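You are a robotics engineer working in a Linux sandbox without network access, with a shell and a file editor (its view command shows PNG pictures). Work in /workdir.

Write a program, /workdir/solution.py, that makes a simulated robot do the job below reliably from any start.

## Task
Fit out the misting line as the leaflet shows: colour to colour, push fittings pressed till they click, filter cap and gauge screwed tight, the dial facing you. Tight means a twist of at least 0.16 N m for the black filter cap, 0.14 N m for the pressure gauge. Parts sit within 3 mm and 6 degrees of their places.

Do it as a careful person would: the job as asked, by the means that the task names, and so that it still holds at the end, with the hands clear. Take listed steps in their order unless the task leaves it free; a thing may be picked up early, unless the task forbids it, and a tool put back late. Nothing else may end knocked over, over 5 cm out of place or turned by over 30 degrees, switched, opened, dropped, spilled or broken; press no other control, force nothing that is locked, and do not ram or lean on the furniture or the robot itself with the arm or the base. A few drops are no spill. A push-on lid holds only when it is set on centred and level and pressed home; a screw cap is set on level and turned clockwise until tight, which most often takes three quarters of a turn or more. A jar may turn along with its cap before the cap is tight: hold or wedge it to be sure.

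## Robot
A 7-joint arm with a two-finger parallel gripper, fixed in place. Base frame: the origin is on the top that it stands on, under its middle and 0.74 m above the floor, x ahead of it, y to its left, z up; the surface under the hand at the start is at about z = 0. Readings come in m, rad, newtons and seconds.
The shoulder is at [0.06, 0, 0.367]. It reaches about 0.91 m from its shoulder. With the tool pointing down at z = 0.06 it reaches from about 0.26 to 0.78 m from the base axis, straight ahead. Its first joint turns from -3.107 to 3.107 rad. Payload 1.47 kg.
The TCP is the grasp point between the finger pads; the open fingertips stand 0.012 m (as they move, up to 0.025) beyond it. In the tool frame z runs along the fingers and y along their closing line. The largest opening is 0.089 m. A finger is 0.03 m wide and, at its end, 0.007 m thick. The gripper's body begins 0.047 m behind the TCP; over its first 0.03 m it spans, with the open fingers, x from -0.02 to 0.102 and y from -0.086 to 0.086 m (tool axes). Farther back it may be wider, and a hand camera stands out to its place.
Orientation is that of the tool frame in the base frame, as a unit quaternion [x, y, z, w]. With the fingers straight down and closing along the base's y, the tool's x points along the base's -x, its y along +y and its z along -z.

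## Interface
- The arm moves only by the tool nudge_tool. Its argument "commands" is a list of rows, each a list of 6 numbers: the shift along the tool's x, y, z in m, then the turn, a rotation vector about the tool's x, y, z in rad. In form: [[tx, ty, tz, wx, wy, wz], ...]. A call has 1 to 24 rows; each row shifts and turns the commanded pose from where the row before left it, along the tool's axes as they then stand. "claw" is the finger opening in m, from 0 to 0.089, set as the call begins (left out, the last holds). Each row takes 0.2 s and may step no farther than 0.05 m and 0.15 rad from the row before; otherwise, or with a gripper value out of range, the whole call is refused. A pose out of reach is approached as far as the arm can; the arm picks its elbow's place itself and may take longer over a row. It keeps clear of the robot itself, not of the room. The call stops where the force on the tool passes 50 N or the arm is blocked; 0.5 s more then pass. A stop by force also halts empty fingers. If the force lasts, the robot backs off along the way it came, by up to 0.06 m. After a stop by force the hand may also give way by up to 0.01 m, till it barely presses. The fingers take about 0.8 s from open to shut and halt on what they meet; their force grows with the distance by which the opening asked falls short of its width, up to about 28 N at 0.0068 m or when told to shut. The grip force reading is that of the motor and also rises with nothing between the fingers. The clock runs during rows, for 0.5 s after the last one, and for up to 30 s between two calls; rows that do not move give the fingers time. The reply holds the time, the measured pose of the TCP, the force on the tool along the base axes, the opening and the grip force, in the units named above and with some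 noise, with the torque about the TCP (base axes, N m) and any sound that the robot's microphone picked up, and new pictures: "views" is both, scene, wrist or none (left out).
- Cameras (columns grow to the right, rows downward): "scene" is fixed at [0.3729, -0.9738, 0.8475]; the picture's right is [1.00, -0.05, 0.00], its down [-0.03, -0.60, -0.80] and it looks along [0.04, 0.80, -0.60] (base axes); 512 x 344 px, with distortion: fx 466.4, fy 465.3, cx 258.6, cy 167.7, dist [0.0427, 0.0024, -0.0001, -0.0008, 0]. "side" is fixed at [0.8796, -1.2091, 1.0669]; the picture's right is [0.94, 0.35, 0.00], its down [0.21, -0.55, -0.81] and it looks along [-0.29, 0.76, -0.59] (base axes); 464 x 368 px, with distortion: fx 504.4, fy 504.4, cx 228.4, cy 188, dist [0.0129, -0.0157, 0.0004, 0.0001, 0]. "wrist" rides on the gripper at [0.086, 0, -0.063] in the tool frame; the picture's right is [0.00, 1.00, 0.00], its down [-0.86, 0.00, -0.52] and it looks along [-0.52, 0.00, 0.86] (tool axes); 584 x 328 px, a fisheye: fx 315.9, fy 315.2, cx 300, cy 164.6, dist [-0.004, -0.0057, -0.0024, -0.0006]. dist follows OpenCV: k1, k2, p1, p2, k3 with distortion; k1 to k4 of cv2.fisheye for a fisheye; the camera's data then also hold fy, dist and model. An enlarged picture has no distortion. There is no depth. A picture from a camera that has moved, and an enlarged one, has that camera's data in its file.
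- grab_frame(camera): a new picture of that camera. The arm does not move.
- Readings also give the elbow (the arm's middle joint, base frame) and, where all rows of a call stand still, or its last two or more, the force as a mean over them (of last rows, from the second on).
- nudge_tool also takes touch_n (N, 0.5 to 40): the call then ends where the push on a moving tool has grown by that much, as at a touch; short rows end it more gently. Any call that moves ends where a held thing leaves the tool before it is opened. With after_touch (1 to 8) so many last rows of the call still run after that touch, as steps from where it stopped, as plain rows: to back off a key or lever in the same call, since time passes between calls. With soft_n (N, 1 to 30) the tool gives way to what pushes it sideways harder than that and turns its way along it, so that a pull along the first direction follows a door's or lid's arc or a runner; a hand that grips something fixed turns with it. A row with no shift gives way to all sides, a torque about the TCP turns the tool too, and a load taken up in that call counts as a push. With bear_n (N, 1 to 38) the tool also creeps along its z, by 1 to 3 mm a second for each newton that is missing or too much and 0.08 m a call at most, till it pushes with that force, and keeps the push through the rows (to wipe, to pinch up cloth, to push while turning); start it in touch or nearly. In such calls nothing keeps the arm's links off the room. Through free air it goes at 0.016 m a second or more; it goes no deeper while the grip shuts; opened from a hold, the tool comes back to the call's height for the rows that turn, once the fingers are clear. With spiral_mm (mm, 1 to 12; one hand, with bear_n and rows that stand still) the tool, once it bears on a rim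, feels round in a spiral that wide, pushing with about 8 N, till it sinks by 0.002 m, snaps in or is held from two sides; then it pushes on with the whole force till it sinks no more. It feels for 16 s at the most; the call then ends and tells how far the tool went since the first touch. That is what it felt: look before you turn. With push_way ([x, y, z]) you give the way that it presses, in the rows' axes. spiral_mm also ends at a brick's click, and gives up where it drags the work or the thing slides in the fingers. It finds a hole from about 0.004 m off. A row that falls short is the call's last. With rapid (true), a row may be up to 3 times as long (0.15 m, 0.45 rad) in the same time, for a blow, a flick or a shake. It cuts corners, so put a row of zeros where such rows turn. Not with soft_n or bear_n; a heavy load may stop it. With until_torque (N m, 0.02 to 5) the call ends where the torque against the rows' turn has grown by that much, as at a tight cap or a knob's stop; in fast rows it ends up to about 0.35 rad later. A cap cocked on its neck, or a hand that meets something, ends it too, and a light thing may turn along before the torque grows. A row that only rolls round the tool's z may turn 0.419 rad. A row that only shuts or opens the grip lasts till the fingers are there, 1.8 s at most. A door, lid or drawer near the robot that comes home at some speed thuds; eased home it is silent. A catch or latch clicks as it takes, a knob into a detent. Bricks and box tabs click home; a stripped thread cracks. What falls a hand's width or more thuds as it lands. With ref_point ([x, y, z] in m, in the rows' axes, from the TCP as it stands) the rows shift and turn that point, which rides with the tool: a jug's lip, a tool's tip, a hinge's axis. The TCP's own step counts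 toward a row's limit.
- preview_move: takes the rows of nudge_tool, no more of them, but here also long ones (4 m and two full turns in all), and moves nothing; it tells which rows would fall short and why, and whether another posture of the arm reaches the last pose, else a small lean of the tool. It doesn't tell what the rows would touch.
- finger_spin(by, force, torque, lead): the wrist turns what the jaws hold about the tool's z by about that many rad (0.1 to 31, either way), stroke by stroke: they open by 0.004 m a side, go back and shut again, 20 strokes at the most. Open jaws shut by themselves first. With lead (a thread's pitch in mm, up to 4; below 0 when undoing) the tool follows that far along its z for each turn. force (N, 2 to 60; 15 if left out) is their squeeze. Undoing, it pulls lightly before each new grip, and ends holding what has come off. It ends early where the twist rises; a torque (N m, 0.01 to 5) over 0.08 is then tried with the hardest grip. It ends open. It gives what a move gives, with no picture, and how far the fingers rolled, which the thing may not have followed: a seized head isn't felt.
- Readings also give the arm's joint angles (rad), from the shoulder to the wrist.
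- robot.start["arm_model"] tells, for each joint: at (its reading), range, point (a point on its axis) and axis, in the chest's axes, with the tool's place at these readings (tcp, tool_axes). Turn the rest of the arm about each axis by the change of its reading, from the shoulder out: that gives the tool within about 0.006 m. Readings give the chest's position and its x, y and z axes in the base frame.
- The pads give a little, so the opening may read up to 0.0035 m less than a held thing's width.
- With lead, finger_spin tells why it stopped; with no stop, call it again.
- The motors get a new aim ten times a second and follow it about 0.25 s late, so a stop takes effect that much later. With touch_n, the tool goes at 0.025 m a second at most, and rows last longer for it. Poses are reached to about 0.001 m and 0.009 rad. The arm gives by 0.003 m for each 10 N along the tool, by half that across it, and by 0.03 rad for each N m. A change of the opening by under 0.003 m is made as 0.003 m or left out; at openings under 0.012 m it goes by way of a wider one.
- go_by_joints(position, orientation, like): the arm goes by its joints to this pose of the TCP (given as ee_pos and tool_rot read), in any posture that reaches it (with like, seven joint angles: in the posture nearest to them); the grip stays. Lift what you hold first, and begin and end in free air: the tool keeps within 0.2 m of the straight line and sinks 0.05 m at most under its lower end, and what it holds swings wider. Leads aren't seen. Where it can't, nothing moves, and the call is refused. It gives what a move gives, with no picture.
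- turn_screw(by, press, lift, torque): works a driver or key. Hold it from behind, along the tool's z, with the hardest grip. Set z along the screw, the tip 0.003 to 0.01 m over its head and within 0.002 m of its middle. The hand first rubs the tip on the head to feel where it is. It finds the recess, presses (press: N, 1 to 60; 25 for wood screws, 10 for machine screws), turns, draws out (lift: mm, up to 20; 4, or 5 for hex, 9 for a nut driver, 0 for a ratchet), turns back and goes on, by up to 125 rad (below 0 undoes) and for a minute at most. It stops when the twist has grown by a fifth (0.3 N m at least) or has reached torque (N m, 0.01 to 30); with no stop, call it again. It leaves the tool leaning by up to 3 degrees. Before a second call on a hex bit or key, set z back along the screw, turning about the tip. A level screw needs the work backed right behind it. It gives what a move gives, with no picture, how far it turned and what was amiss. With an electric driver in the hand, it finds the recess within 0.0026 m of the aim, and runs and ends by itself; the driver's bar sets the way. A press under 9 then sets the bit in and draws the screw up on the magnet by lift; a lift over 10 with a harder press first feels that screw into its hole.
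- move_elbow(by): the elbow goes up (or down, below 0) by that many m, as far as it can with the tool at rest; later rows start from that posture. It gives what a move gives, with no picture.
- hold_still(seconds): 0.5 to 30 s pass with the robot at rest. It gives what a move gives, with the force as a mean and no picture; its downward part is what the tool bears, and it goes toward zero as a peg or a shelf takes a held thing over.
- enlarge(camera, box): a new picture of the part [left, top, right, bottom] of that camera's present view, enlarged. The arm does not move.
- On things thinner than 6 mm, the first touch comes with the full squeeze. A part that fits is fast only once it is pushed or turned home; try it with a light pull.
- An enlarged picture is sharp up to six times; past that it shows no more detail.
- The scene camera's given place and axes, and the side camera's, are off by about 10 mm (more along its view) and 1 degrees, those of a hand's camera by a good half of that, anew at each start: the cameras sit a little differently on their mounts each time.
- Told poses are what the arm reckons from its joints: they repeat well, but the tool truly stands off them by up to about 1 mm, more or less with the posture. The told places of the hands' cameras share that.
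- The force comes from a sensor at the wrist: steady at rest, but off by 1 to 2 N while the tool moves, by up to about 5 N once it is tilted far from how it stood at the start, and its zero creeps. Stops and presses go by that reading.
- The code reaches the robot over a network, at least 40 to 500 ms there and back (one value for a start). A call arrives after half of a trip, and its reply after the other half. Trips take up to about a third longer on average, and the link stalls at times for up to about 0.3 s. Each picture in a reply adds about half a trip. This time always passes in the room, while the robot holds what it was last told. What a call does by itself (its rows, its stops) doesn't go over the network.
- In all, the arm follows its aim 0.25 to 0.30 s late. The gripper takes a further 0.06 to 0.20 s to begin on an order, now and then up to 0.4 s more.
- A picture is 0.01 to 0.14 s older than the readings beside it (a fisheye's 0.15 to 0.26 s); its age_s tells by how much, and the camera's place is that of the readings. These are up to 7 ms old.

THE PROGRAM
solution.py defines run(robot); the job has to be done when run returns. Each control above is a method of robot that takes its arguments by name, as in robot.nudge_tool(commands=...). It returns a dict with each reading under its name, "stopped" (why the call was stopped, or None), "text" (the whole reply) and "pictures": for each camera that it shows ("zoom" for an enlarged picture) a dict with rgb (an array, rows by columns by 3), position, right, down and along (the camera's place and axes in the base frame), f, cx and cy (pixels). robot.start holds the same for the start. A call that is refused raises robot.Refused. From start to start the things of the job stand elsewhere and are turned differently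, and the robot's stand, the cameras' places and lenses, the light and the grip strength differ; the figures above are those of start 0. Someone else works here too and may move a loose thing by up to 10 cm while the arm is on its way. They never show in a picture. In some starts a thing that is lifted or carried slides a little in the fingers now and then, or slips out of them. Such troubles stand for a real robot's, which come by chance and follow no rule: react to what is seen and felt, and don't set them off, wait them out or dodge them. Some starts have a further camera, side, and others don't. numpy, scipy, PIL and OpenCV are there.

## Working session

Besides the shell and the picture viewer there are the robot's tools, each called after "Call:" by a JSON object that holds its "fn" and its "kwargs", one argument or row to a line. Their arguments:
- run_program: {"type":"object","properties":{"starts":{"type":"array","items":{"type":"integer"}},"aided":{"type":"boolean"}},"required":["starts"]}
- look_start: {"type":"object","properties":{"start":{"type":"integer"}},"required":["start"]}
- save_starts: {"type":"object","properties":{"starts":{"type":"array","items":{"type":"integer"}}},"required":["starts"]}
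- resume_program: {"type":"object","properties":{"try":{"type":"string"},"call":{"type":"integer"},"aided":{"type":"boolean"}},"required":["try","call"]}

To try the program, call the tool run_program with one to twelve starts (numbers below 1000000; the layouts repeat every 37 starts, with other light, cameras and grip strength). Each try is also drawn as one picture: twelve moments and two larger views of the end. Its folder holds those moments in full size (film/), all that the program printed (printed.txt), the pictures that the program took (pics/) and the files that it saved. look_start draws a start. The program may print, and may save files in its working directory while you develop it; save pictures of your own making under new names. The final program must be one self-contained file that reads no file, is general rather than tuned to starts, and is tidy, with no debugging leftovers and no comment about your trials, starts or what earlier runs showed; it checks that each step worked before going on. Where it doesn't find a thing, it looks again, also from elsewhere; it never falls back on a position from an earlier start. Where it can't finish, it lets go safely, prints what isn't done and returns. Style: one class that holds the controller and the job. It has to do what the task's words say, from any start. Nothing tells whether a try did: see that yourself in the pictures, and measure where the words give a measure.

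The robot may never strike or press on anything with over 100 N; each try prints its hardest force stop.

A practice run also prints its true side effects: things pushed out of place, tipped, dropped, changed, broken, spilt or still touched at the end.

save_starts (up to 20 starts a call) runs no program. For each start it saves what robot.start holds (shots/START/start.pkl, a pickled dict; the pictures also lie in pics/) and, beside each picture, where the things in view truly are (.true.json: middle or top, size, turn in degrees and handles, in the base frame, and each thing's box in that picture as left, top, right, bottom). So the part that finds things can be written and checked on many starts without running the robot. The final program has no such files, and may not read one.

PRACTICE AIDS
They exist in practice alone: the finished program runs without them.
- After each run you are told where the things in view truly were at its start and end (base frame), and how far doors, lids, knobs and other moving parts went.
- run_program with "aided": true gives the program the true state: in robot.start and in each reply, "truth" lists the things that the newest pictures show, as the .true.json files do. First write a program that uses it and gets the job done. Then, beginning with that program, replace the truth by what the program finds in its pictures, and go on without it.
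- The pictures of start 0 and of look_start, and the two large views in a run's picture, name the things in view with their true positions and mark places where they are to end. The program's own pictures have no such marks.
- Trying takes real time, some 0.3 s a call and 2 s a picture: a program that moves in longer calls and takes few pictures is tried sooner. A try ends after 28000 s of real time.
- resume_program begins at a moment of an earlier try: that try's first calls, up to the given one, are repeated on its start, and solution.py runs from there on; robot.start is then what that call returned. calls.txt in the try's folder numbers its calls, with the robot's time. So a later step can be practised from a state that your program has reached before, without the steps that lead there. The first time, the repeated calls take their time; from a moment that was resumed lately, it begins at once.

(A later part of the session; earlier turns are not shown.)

Call:
{"fn": "run_program", "kwargs": {
  "starts": [751,757,753,756,758,759,763,771,772,774,775,776],
  "aided": true
}}

```text
start 751: the program ran to its end; ended at 1974 s after 1397 calls; force stops 0; side effects: mist yellow valve on the floor; picture: runs/044_start751/film.png
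truly, at the start (base frame, m): filter screen middle [0.543, 0.082, 0.033], turned 152.0 degrees; black filter cap middle [0.287, 0.235, 0.016], turned 28.0 degrees; pressure gauge middle [0.551, -0.158, 0.021], turned -112.0 degrees; red tap knob middle [0.259, 0.332, 0.013], turned 3.0 degrees; white bung middle [0.122, 0.246, 0.013], turned -76.0 degrees; blue riser middle [0.419, 0.088, 0.046], turned -56.0 degrees; yellow riser middle [0.447, 0.047, 0.056], turned -56.0 degrees; green riser middle [0.391, 0.13, 0.066], turned -56.0 degrees; blue check valve middle [0.742, -0.238, 0.013], turned -144.0 degrees; yellow check valve middle [0.497, -0.302, 0.013], turned -120.0 degrees; green check valve middle [0.64, -0.113, 0.013], turned 169.0 degrees; blue mist nozzle middle [0.576, -0.024, 0.009], turned -138.0 degrees; yellow mist nozzle middle [0.628, -0.195, 0.009], turned -168.0 degrees; green mist nozzle middle [0.324, -0.133, 0.009], turned 125.0 degrees
truly, at the end (base frame, m): filter screen middle [0.26, 0.069, 0.055], turned 3.0 degrees; black filter cap middle [0.26, 0.069, 0.079], turned 65.0 degrees; pressure gauge middle [0.352, -0.023, 0.089], turned -46.0 degrees; red tap knob middle [0.306, 0.023, 0.071], turned -12.0 degrees; white bung middle [0.511, -0.182, 0.068], turned -165.0 degrees; blue riser middle [0.398, -0.069, 0.09], turned -87.0 degrees; yellow riser middle [0.437, -0.107, 0.1], turned -85.0 degrees; green riser middle [0.476, -0.146, 0.11], turned -100.0 degrees; blue check valve middle [0.398, -0.069, 0.135], turned -109.0 degrees; yellow check valve middle [0.13, -0.708, -0.727], turned -16.0 degrees; green check valve middle [0.64, -0.113, 0.013], turned 169.0 degrees; blue mist nozzle middle [0.576, -0.024, 0.009],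 turned -138.0 degrees; yellow mist nozzle middle [0.628, -0.195, 0.009], turned -168.0 degrees; green mist nozzle middle [0.324, -0.133, 0.009], turned 125.0 degrees
yellow valve: it has slipped out of the fingers
yellow valve: it is not to be seen
yellow valve: it is not to be seen
yellow valve: it is not to be seen
yellow valve: it is not to be seen
yellow valve: it is not to be seen
yellow valve: it is not to be seen
yellow valve: it is not to be seen
yellow valve: it is not to be seen
yellow valve: it is not to be seen
yellow valve: it is not to be seen
yellow valve: it is not to be seen
Not fitted: yellow valve, green valve, blue nozzle, yellow nozzle, green nozzle
real 1859 robot 1363 calls 1396

start 757: the program ran to its end; ended at 1804 s after 1205 calls; force stops 1, the hardest at 50 N; side effects: none; picture: runs/044_start757/film.png
truly, at the start (base frame, m): filter screen middle [0.427, 0.04, 0.033], turned 65.0 degrees; black filter cap middle [0.206, -0.052, 0.016], turned -92.0 degrees; pressure gauge middle [0.319, 0.254, 0.01], turned -161.0 degrees; red tap knob middle [0.226, 0.326, 0.013], turned -76.0 degrees; white bung middle [0.175, 0.049, 0.013], turned -150.0 degrees; blue riser middle [0.303, 0.186, 0.046], turned -42.0 degrees; yellow riser middle [0.34, 0.152, 0.056], turned -42.0 degrees; green riser middle [0.266, 0.22, 0.066], turned -42.0 degrees; blue check valve middle [0.501, -0.17, 0.013], turned 152.0 degrees; yellow check valve middle [0.628, -0.159, 0.013], turned 88.0 degrees; green check valve middle [0.492, 0.028, 0.013], turned 53.0 degrees; blue mist nozzle middle [0.362, 0.238, 0.009], turned 94.0 degrees; yellow mist nozzle middle [0.571, 0.054, 0.009], turned -23.0 degrees; green mist nozzle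 middle [0.414, -0.242, 0.009], turned -88.0 degrees; misting leaflet middle [0.563, 0.259, 0.133], turned -45.0 degrees; riser holder middle [0.333, 0.159, 0.011], turned -42.0 degrees
truly, at the end (base frame, m): filter screen middle [0.19, 0.139, 0.055], turned -25.0 degrees; black filter cap middle [0.19, 0.14, 0.079], turned -153.0 degrees; pressure gauge middle [0.281, 0.048, 0.089], turned -48.0 degrees; red tap knob middle [0.235, 0.094, 0.071], turned 43.0 degrees; white bung middle [0.441, -0.111, 0.068], turned 15.0 degrees; blue riser middle [0.327, 0.002, 0.09], turned 168.0 degrees; yellow riser middle [0.366, -0.037, 0.1], turned -72.0 degrees; green riser middle [0.405, -0.076, 0.11], turned -102.0 degrees; blue check valve middle [0.327, 0.002, 0.135], turned 106.0 degrees; yellow check valve middle [0.366, -0.037, 0.155], turned 60.0 degrees; green check valve middle [0.405, -0.076, 0.175], turned 15.0 degrees; blue mist nozzle middle [0.327, 0.002, 0.16], turned 89.0 degrees; yellow mist nozzle middle [0.366, -0.037, 0.18], turned -135.0 degrees; green mist nozzle middle [0.405, -0.076, 0.2], turned 15.0 degrees; riser holder middle [0.333, 0.159, 0.011], turned -42.0 degrees
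The misting line is fitted out.
real 1772 robot 1312 calls 1201

start 753: the program ran to its end; ended at 2276 s after 1241 calls; force stops 0; side effects: none; picture: runs/044_start753/film.png
truly, at the start (base frame, m): filter screen middle [0.432, 0.223, 0.033], turned 121.0 degrees; black filter cap middle [0.264, 0.291, 0.016], turned -79.0 degrees; pressure gauge middle [0.356, 0.155, 0.01], turned -87.0 degrees; red tap knob middle [0.228, 0.212, 0.013], turned 77.0 degrees; white bung middle [0.403, 0.079, 0.013], turned 21.0 degrees; blue riser middle [0.49, 0.094, 0.046], turned -45.0 degrees; yellow riser middle [0.525, 0.059, 0.056], turned -45.0 degrees; green riser middle [0.455, 0.129, 0.066], turned -45.0 degrees; blue check valve middle [0.654, -0.177, 0.013], turned 74.0 degrees; yellow check valve middle [0.79, -0.216, 0.013], turned 46.0 degrees; green check valve middle [0.671, -0.266, 0.013], turned 142.0 degrees; blue mist nozzle middle [0.502, -0.016, 0.009], turned 146.0 degrees; yellow mist nozzle middle [0.643, -0.061, 0.009], turned -176.0 degrees; green mist nozzle middle [0.4, -0.129, 0.009], turned -82.0 degrees; misting leaflet middle [0.679, 0.189, 0.133], turned -46.0 degrees; riser holder middle [0.518, 0.066, 0.011], turned -45.0 degrees
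truly, at the end (base frame, m): filter screen middle [0.295, 0.105, 0.055], turned 121.0 degrees; black filter cap middle [0.296, 0.105, 0.079], turned -124.0 degrees; pressure gauge middle [0.387, 0.013, 0.089], turned -48.0 degrees; red tap knob middle [0.342, 0.059, 0.071], turned 3.0 degrees; white bung middle [0.547, -0.146, 0.067], turned -9.0 degrees; blue riser middle [0.433, -0.033, 0.09], turned -47.0 degrees; yellow riser middle [0.472, -0.072, 0.1], turned -60.0 degrees; green riser middle [0.511, -0.111, 0.11], turned -74.0 degrees; blue check valve middle [0.433, -0.033, 0.135], turned 45.0 degrees; yellow check valve middle [0.472, -0.072, 0.155], turned 45.0 degrees; green check valve middle [0.511, -0.111, 0.175], turned -74.0 degrees; blue mist nozzle middle [0.433, -0.033, 0.16], turned -132.0 degrees; yellow mist nozzle middle [0.472, -0.072, 0.18], turned -135.0 degrees; green mist nozzle middle [0.511, -0.111, 0.2], turned -90.0 degrees; riser holder middle [0.518, 0.065, 0.011], turned -45.0 degrees; misting leaflet middle [0.679, 0.189, 0.133], turned -46.0 degrees
cap: it is not where it was
The misting line is fitted out.
real 2025 robot 1545 calls 1241

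start 756: the program ran to its end; ended at 2260 s after 1267 calls; force stops 1, the hardest at 50 N; side effects: none; picture: runs/044_start756/film.png
truly, at the start (base frame, m): filter screen middle [0.487, 0.423, 0.033], turned 74.0 degrees; black filter cap middle [0.427, 0.258, 0.016], turned -143.0 degrees; pressure gauge middle [0.236, 0.054, 0.01], turned -54.0 degrees; red tap knob middle [0.311, 0.733, 0.013], turned 180.0 degrees; white bung middle [0.398, 0.672, 0.013], turned 34.0 degrees; blue riser middle [0.405, 0.471, 0.046], turned -82.0 degrees; yellow riser middle [0.412, 0.421, 0.056], turned -82.0 degrees; green riser middle [0.398, 0.52, 0.066], turned -82.0 degrees; blue check valve middle [0.507, 0.008, 0.013], turned 102.0 degrees; yellow check valve middle [0.433, 0.086, 0.013], turned 138.0 degrees; green check valve middle [0.202, 0.4, 0.013], turned -14.0 degrees; blue mist nozzle middle [0.354, 0.109, 0.009], turned -149.0 degrees; yellow mist nozzle middle [0.204, 0.311, 0.009], turned -120.0 degrees; green mist nozzle middle [0.368, 0.172, 0.009], turned 70.0 degrees
truly, at the end (base frame, m): filter screen middle [0.282, 0.565, 0.055], turned 104.0 degrees; black filter cap middle [0.283, 0.565, 0.079], turned -107.0 degrees; pressure gauge middle [0.283, 0.435, 0.089], turned -89.0 degrees; red tap knob middle [0.283, 0.5, 0.071], turned 45.0 degrees; white bung middle [0.283, 0.21, 0.068], turned 109.0 degrees; blue riser middle [0.283, 0.37, 0.09], turned -84.0 degrees; yellow riser middle [0.283, 0.315, 0.1], turned -80.0 degrees; green riser middle [0.283, 0.26, 0.11], turned -97.0 degrees; blue check valve middle [0.283, 0.37, 0.135], turned 45.0 degrees; yellow check valve middle [0.283, 0.315, 0.155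], turned 74.0 degrees; green check valve middle [0.283, 0.26, 0.175], turned -15.0 degrees; blue mist nozzle middle [0.283, 0.37, 0.16], turned 180.0 degrees; yellow mist nozzle middle [0.283, 0.315, 0.18], turned 177.0 degrees; green mist nozzle middle [0.283, 0.26, 0.2], turned -44.0 degrees; riser holder middle [0.411, 0.431, 0.011], turned -82.0 degrees
knob: a pose is out of reach
The misting line is fitted out.
real 1988 robot 1560 calls 1267

start 758: the program ran to its end; ended at 1903 s after 1343 calls; force stops 0; side effects: none; picture: runs/044_start758/film.png
truly, at the start (base frame, m): filter screen middle [0.295, 0.077, 0.033], turned 90.0 degrees; black filter cap middle [0.399, -0.178, 0.016], turned -73.0 degrees; pressure gauge middle [0.477, -0.282, 0.01], turned -2.0 degrees; red tap knob middle [0.502, 0.005, 0.013], turned 155.0 degrees; white bung middle [0.419, 0.006, 0.013], turned -68.0 degrees; blue riser middle [0.431, -0.329, 0.046], turned -70.0 degrees; yellow riser middle [0.448, -0.376, 0.056], turned -70.0 degrees; green riser middle [0.413, -0.283, 0.066], turned -69.0 degrees; blue check valve middle [0.449, -0.538, 0.013], turned -150.0 degrees; yellow check valve middle [0.369, -0.563, 0.013], turned -133.0 degrees; green check valve middle [0.1, -0.433, 0.013], turned 121.0 degrees; blue mist nozzle middle [0.35, -0.255, 0.009], turned -90.0 degrees; yellow mist nozzle middle [0.343, -0.386, 0.009], turned 24.0 degrees; green mist nozzle middle [0.438, -0.66, 0.009], turned 37.0 degrees; misting leaflet middle [0.632, -0.3, 0.133], turned -90.0 degrees; riser holder middle [0.445, -0.367, 0.011], turned -70.0 degrees
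truly, at the end (base frame, m): filter screen middle [0.282, -0.135, 0.055], turned 46.0 degrees; black filter cap middle [0.283, -0.135, 0.079], turned -73.0 degrees; pressure gauge middle [0.283, -0.265, 0.089], turned -89.0 degrees; red tap knob middle [0.283, -0.2, 0.071], turned 155.0 degrees; white bung middle [0.283, -0.49, 0.067], turned -127.0 degrees; blue riser middle [0.283, -0.33, 0.09], turned -84.0 degrees; yellow riser middle [0.283, -0.385, 0.1], turned -84.0 degrees; green riser middle [0.283, -0.44, 0.11], turned -99.0 degrees; blue check valve middle [0.283, -0.33, 0.135], turned 0.0 degrees; yellow check valve middle [0.283, -0.385, 0.155], turned 0.0 degrees; green check valve middle [0.283, -0.44, 0.175], turned -151.0 degrees; blue mist nozzle middle [0.283, -0.33, 0.16], turned -168.0 degrees; yellow mist nozzle middle [0.283, -0.385, 0.18], turned 37.0 degrees; green mist nozzle middle [0.283, -0.44, 0.2], turned -176.0 degrees; riser holder middle [0.443, -0.366, 0.011], turned -70.0 degrees
yellow nozzle: there is no room for the fingers
yellow nozzle: it had to be slid out into the open
yellow nozzle: it can't be made out from here and needs a look from elsewhere
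yellow nozzle: it is not where it was
The misting line is fitted out.
real 1922 robot 1357 calls 1343

start 759: the program ran to its end; ended at 1732 s after 1238 calls; force stops 0; side effects: none; picture: runs/044_start759/film.png
truly, at the start (base frame, m): filter screen middle [0.336, 0.247, 0.033], turned 53.0 degrees; black filter cap middle [0.248, 0.148, 0.016], turned -142.0 degrees; pressure gauge middle [0.508, -0.127, 0.022], turned -141.0 degrees; red tap knob middle [0.256, 0.321, 0.013], turned 65.0 degrees; white bung middle [0.264, -0.057, 0.013], turned -118.0 degrees; blue riser middle [0.448, 0.095, 0.046], turned -39.0 degrees; yellow riser middle [0.486, 0.063, 0.056], turned -39.0 degrees; green riser middle [0.409, 0.127, 0.066], turned -39.0 degrees; blue check valve middle [0.379, -0.142, 0.013], turned 92.0 degrees; yellow check valve middle [0.608, -0.158, 0.013], turned -9.0 degrees; green check valve middle [0.686, -0.113, 0.013], turned 162.0 degrees; blue mist nozzle middle [0.434, -0.227, 0.009], turned 178.0 degrees; yellow mist nozzle middle [0.664, -0.301, 0.009], turned 134.0 degrees; green mist nozzle middle [0.551, -0.06, 0.009], turned 67.0 degrees; misting leaflet middle [0.659, 0.164, 0.133], turned -45.0 degrees; riser holder middle [0.479, 0.07, 0.011], turned -39.0 degrees
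truly, at the end (base frame, m): filter screen middle [0.295, 0.034, 0.055], turned 22.0 degrees; black filter cap middle [0.296, 0.034, 0.079], turned -169.0 degrees; pressure gauge middle [0.387, -0.058, 0.089], turned -45.0 degrees; red tap knob middle [0.342, -0.012, 0.071], turned 49.0 degrees; white bung middle [0.547, -0.217, 0.067], turned -13.0 degrees; blue riser middle [0.433, -0.104, 0.09], turned -71.0 degrees; yellow riser middle [0.472, -0.143, 0.1], turned -69.0 degrees; green riser middle [0.511, -0.182, 0.11], turned -86.0 degrees; blue check valve middle [0.433, -0.104, 0.135], turned 106.0 degrees; yellow check valve middle [0.472, -0.143, 0.155], turned -133.0 degrees; green check valve middle [0.511, -0.182, 0.175], turned 43.0 degrees; blue mist nozzle middle [0.433, -0.104, 0.16], turned 94.0 degrees; yellow mist nozzle middle [0.472, -0.143, 0.18], turned -135.0 degrees; green mist nozzle middle [0.511, -0.182, 0.2], turned -105.0 degrees; riser holder middle [0.479, 0.07, 0.011], turned -39.0 degrees
The misting line is fitted out.
real 1767 robot 1252 calls 1236

start 763: the program ran to its end; ended at 1753 s after 1174 calls; force stops 1, the hardest at 50 N; side effects: none; picture: runs/044_start763/film.png
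truly, at the start (base frame, m): filter screen middle [0.413, 0.262, 0.033], turned 162.0 degrees; black filter cap middle [0.519, 0.01, 0.016], turned 83.0 degrees; pressure gauge middle [0.294, 0.059, 0.022], turned -126.0 degrees; red tap knob middle [0.301, 0.349, 0.013], turned 63.0 degrees; white bung middle [0.173, 0.373, 0.013], turned 0.0 degrees; blue riser middle [0.338, 0.228, 0.046], turned -52.0 degrees; yellow riser middle [0.369, 0.188, 0.056], turned -52.0 degrees; green riser middle [0.307, 0.267, 0.066], turned -52.0 degrees; blue check valve middle [0.607, 0.037, 0.013], turned 80.0 degrees; yellow check valve middle [0.328, -0.07, 0.013], turned -128.0 degrees; green check valve middle [0.45, -0.225, 0.013], turned 105.0 degrees; blue mist nozzle middle [0.613, -0.116, 0.009], turned -60.0 degrees; yellow mist nozzle middle [0.616, -0.224, 0.009], turned 174.0 degrees; green mist nozzle middle [0.497, 0.101, 0.009], turned -142.0 degrees
truly, at the end (base frame, m): filter screen middle [0.189, 0.21, 0.055], turned -154.0 degrees; black filter cap middle [0.19, 0.211, 0.079], turned -155.0 degrees; pressure gauge middle [0.281, 0.119, 0.089], turned -45.0 degrees; red tap knob middle [0.235, 0.165, 0.071], turned 123.0 degrees; white bung middle [0.441, -0.04, 0.067], turned -76.0 degrees; blue riser middle [0.327, 0.073, 0.09], turned -82.0 degrees; yellow riser middle [0.366, 0.034, 0.1], turned -82.0 degrees; green riser middle [0.405, -0.005, 0.11], turned -98.0 degrees; blue check valve middle [0.327, 0.073, 0.135], turned 45.0 degrees; yellow check valve middle [0.366, 0.034, 0.155], turned -120.0 degrees; green check valve middle [0.405, -0.005, 0.175], turned -16.0 degrees; blue mist nozzle middle [0.327, 0.073, 0.16], turned 99.0 degrees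; yellow mist nozzle middle [0.366, 0.034, 0.18], turned -120.0 degrees; green mist nozzle middle [0.405, -0.005, 0.2], turned 15.0 degrees; riser holder middle [0.363, 0.196, 0.011], turned -52.0 degrees
The misting line is fitted out.
real 1748 robot 1229 calls 1174

start 771: the program ran to its end; ended at 1825 s after 1265 calls; force stops 1, the hardest at 50 N; side effects: none; picture: runs/044_start771/film.png
truly, at the start (base frame, m): filter screen middle [0.442, 0.215, 0.033], turned 2.0 degrees; black filter cap middle [0.233, 0.424, 0.016], turned -159.0 degrees; pressure gauge middle [0.491, 0.143, 0.01], turned 39.0 degrees; red tap knob middle [0.115, 0.535, 0.013], turned -52.0 degrees; white bung middle [0.288, 0.206, 0.013], turned -44.0 degrees; blue riser middle [0.375, 0.409, 0.046], turned -2.0 degrees; yellow riser middle [0.425, 0.407, 0.056], turned -2.0 degrees; green riser middle [0.326, 0.411, 0.066], turned -2.0 degrees; blue check valve middle [0.562, 0.119, 0.013], turned 49.0 degrees; yellow check valve middle [0.697, 0.232, 0.013], turned -20.0 degrees; green check valve middle [0.659, 0.374, 0.013], turned 3.0 degrees; blue mist nozzle middle [0.582, 0.437, 0.009], turned 9.0 degrees; yellow mist nozzle middle [0.494, 0.34, 0.009], turned -27.0 degrees; green mist nozzle middle [0.596, 0.393, 0.009], turned -174.0 degrees; bung holder middle [0.1, 0.248, 0.01], turned 0.0 degrees
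truly, at the end (base frame, m): filter screen middle [0.236, 0.283, 0.055], turned 32.0 degrees; black filter cap middle [0.235, 0.283, 0.079], turned -174.0 degrees; pressure gauge middle [0.365, 0.283, 0.089], turned 1.0 degrees; red tap knob middle [0.3, 0.283, 0.071], turned -28.0 degrees; white bung middle [0.59, 0.283, 0.068], turned -60.0 degrees; blue riser middle [0.43, 0.283, 0.09], turned -18.0 degrees; yellow riser middle [0.485, 0.283, 0.1], turned -17.0 degrees; green riser middle [0.54, 0.283, 0.11], turned -25.0 degrees; blue check valve middle [0.43, 0.283, 0.135], turned 143.0 degrees; yellow check valve middle [0.485, 0.283, 0.155], turned -89.0 degrees; green check valve middle [0.54, 0.283, 0.175], turned -60.0 degrees; blue mist nozzle middle [0.43, 0.283, 0.16], turned 135.0 degrees; yellow mist nozzle middle [0.485, 0.283, 0.18], turned -78.0 degrees; green mist nozzle middle [0.54, 0.283, 0.2], turned -60.0 degrees; riser holder middle [0.415, 0.407, 0.011], turned -2.0 degrees; misting leaflet middle [0.381, 0.604, 0.133], turned -1.0 degrees
knob: the hand is caught
knob: it has slipped out of the fingers
The misting line is fitted out.
real 1761 robot 1314 calls 1265

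start 772: the program ran to its end; ended at 1749 s after 1117 calls; force stops 0; side effects: none; picture: runs/044_start772/film.png
truly, at the start (base frame, m): filter screen middle [0.477, -0.245, 0.033], turned 35.0 degrees; black filter cap middle [0.357, 0.1, 0.016], turned -158.0 degrees; pressure gauge middle [0.451, -0.373, 0.01], turned -137.0 degrees; red tap knob middle [0.186, -0.148, 0.013], turned -160.0 degrees; white bung middle [0.173, 0.12, 0.013], turned -26.0 degrees; blue riser middle [0.411, -0.174, 0.046], turned -92.0 degrees; yellow riser middle [0.409, -0.224, 0.056], turned -92.0 degrees; green riser middle [0.413, -0.124, 0.066], turned -92.0 degrees; blue check valve middle [0.183, -0.335, 0.013], turned -84.0 degrees; yellow check valve middle [0.294, -0.505, 0.013], turned 12.0 degrees; green check valve middle [0.121, -0.252, 0.013], turned 146.0 degrees; blue mist nozzle middle [0.372, -0.406, 0.009], turned 36.0 degrees; yellow mist nozzle middle [0.417, -0.531, 0.009], turned 79.0 degrees; green mist nozzle middle [0.368, -0.514, 0.009], turned -28.0 degrees; bung holder middle [0.248, 0.1, 0.01], turned -90.0 degrees; riser holder middle [0.409, -0.214, 0.011], turned -92.0 degrees
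truly, at the end (base frame, m): filter screen middle [0.283, -0.035, 0.055], turned 49.0 degrees; black filter cap middle [0.283, -0.035, 0.079], turned 87.0 degrees; pressure gauge middle [0.283, -0.165, 0.089], turned -90.0 degrees; red tap knob middle [0.283, -0.1, 0.071], turned -176.0 degrees; white bung middle [0.283, -0.39, 0.068], turned 93.0 degrees; blue riser middle [0.283, -0.23, 0.09], turned -108.0 degrees; yellow riser middle [0.283, -0.285, 0.1], turned -106.0 degrees; green riser middle [0.283, -0.34, 0.11], turned -123.0 degrees; blue check valve middle [0.283, -0.23, 0.135], turned -1.0 degrees; yellow check valve middle [0.283, -0.285, 0.155], turned -91.0 degrees; green check valve middle [0.283, -0.34, 0.175], turned -121.0 degrees; blue mist nozzle middle [0.283, -0.23, 0.16], turned 45.0 degrees; yellow mist nozzle middle [0.283, -0.285, 0.18], turned 170.0 degrees; green mist nozzle middle [0.283, -0.34, 0.2], turned -120.0 degrees; riser holder middle [0.409, -0.214, 0.011], turned -92.0 degrees
The misting line is fitted out.
real 1611 robot 1243 calls 1117

start 774: the program ran to its end; ended at 2214 s after 1261 calls; force stops 1, the hardest at 50 N; side effects: none; picture: runs/044_start774/film.png
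truly, at the start (base frame, m): filter screen middle [0.664, 0.369, 0.033], turned -153.0 degrees; black filter cap middle [0.686, 0.24, 0.016], turned 30.0 degrees; pressure gauge middle [0.308, 0.122, 0.018], turned -101.0 degrees; red tap knob middle [0.575, 0.182, 0.013], turned -96.0 degrees; white bung middle [0.747, 0.133, 0.013], turned -145.0 degrees; blue riser middle [0.527, 0.045, 0.046], turned -139.0 degrees; yellow riser middle [0.489, 0.012, 0.056], turned -139.0 degrees; green riser middle [0.565, 0.077, 0.066], turned -139.0 degrees; blue check valve middle [0.268, -0.089, 0.013], turned -128.0 degrees; yellow check valve middle [0.414, 0.284, 0.013], turned -118.0 degrees; green check valve middle [0.186, -0.081, 0.013], turned 30.0 degrees; blue mist nozzle middle [0.235, 0.287, 0.009], turned -145.0 degrees; yellow mist nozzle middle [0.408, 0.064, 0.009], turned 108.0 degrees; green mist nozzle middle [0.363, -0.128, 0.009], turned -41.0 degrees
truly, at the end (base frame, m): filter screen middle [0.529, 0.27, 0.055], turned -152.0 degrees; black filter cap middle [0.529, 0.27, 0.079], turned 34.0 degrees; pressure gauge middle [0.437, 0.178, 0.089], turned -135.0 degrees; red tap knob middle [0.483, 0.224, 0.071], turned -50.0 degrees; white bung middle [0.278, 0.019, 0.067], turned 124.0 degrees; blue riser middle [0.391, 0.132, 0.09], turned -124.0 degrees; yellow riser middle [0.352, 0.093, 0.1], turned -123.0 degrees; green riser middle [0.313, 0.054, 0.11], turned -140.0 degrees; blue check valve middle [0.391, 0.132, 0.135], turned 120.0 degrees; yellow check valve middle [0.352, 0.093, 0.155], turned -44.0 degrees; green check valve middle [0.313, 0.054, 0.175], turned 135.0 degrees; blue mist nozzle middle [0.391, 0.132, 0.16], turned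 106.0 degrees; yellow mist nozzle middle [0.352, 0.093, 0.18], turned 133.0 degrees; green mist nozzle middle [0.313, 0.054, 0.2], turned -105.0 degrees; riser holder middle [0.497, 0.019, 0.011], turned -139.0 degrees; misting leaflet middle [0.621, -0.087, 0.133], turned -134.0 degrees
The misting line is fitted out.
real 2039 robot 1513 calls 1259

start 775: the program ran to its end; ended at 1748 s after 1182 calls; force stops 0; side effects: none; picture: runs/044_start775/film.png
truly, at the start (base frame, m): filter screen middle [0.422, -0.037, 0.033], turned 158.0 degrees; black filter cap middle [0.298, 0.099, 0.016], turned 99.0 degrees; pressure gauge middle [0.304, -0.37, 0.014], turned -112.0 degrees; red tap knob middle [0.421, -0.156, 0.013], turned -14.0 degrees; white bung middle [0.13, -0.145, 0.013], turned -171.0 degrees; blue riser middle [0.344, -0.17, 0.046], turned -88.0 degrees; yellow riser middle [0.345, -0.22, 0.056], turned -88.0 degrees; green riser middle [0.342, -0.12, 0.066], turned -88.0 degrees; blue check valve middle [0.088, -0.305, 0.013], turned 103.0 degrees; yellow check valve middle [0.435, -0.377, 0.013], turned -5.0 degrees; green check valve middle [0.415, -0.264, 0.013], turned -167.0 degrees; blue mist nozzle middle [0.337, -0.603, 0.009], turned -82.0 degrees; yellow mist nozzle middle [0.078, -0.434, 0.009], turned -43.0 degrees; green mist nozzle middle [0.378, -0.421, 0.009], turned -22.0 degrees; misting leaflet middle [0.582, -0.2, 0.133], turned -90.0 degrees; riser holder middle [0.345, -0.21, 0.011], turned -88.0 degrees
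truly, at the end (base frame, m): filter screen middle [0.234, -0.035, 0.055], turned 24.0 degrees; black filter cap middle [0.233, -0.035, 0.079], turned 74.0 degrees; pressure gauge middle [0.233, -0.165, 0.089], turned -91.0 degrees; red tap knob middle [0.233, -0.1, 0.071], turned -164.0 degrees; white bung middle [0.233, -0.39, 0.067], turned 25.0 degrees; blue riser middle [0.233, -0.23, 0.09], turned -102.0 degrees; yellow riser middle [0.233, -0.285, 0.1], turned -103.0 degrees; green riser middle [0.233, -0.34, 0.11], turned -133.0 degrees; blue check valve middle [0.233, -0.23, 0.135], turned 59.0 degrees; yellow check valve middle [0.233, -0.285, 0.155], turned -1.0 degrees; green check valve middle [0.233, -0.34, 0.175], turned 0.0 degrees; blue mist nozzle middle [0.233, -0.23, 0.16], turned 45.0 degrees; yellow mist nozzle middle [0.233, -0.285, 0.18], turned 180.0 degrees; green mist nozzle middle [0.233, -0.34, 0.2], turned -120.0 degrees; riser holder middle [0.345, -0.21, 0.011], turned -88.0 degrees
bung: it can't be made out from here and needs a look from elsewhere
The misting line is fitted out.
real 1614 robot 1246 calls 1179

start 776: the program ran to its end; ended at 1667 s after 1184 calls; force stops 0; side effects: none; picture: runs/044_start776/film.png
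truly, at the start (base frame, m): filter screen middle [0.143, 0.275, 0.033], turned 1.0 degrees; black filter cap middle [0.386, 0.167, 0.016], turned 28.0 degrees; pressure gauge middle [0.468, 0.035, 0.01], turned 41.0 degrees; red tap knob middle [0.316, 0.219, 0.013], turned -59.0 degrees; white bung middle [0.292, 0.356, 0.013], turned -99.0 degrees; blue riser middle [0.517, 0.088, 0.046], turned -50.0 degrees; yellow riser middle [0.55, 0.05, 0.056], turned -50.0 degrees; green riser middle [0.485, 0.126, 0.066], turned -50.0 degrees; blue check valve middle [0.709, -0.077, 0.013], turned 171.0 degrees; yellow check valve middle [0.784, -0.187, 0.013], turned 11.0 degrees; green check valve middle [0.71, -0.217, 0.013], turned -29.0 degrees; blue mist nozzle middle [0.727, -0.149, 0.009], turned 149.0 degrees; yellow mist nozzle middle [0.435, -0.297, 0.009], turned -112.0 degrees; green mist nozzle middle [0.641, -0.293, 0.009], turned -96.0 degrees; bung holder middle [0.175, 0.175, 0.01], turned -45.0 degrees; riser holder middle [0.543, 0.057, 0.011], turned -50.0 degrees
truly, at the end (base frame, m): filter screen middle [0.295, 0.105, 0.055], turned -45.0 degrees; black filter cap middle [0.296, 0.105, 0.079], turned 28.0 degrees; pressure gauge middle [0.387, 0.013, 0.089], turned -45.0 degrees; red tap knob middle [0.342, 0.059, 0.071], turned -74.0 degrees; white bung middle [0.547, -0.146, 0.068], turned -174.0 degrees; blue riser middle [0.433, -0.033, 0.09], turned -65.0 degrees; yellow riser middle [0.472, -0.072, 0.1], turned -65.0 degrees; green riser middle [0.511, -0.111, 0.11], turned -81.0 degrees; blue check valve middle [0.433, -0.033, 0.135], turned -135.0 degrees; yellow check valve middle [0.472, -0.072, 0.155], turned 45.0 degrees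; green check valve middle [0.511, -0.111, 0.175], turned -90.0 degrees; blue mist nozzle middle [0.433, -0.033, 0.16], turned 90.0 degrees; yellow mist nozzle middle [0.472, -0.072, 0.18], turned -135.0 degrees; green mist nozzle middle [0.511, -0.111, 0.2], turned -90.0 degrees; riser holder middle [0.543, 0.058, 0.011], turned -50.0 degrees
gauge: it is not where it was
gauge: it is not where it was
The misting line is fitted out.
real 1709 robot 1186 calls 1183
```

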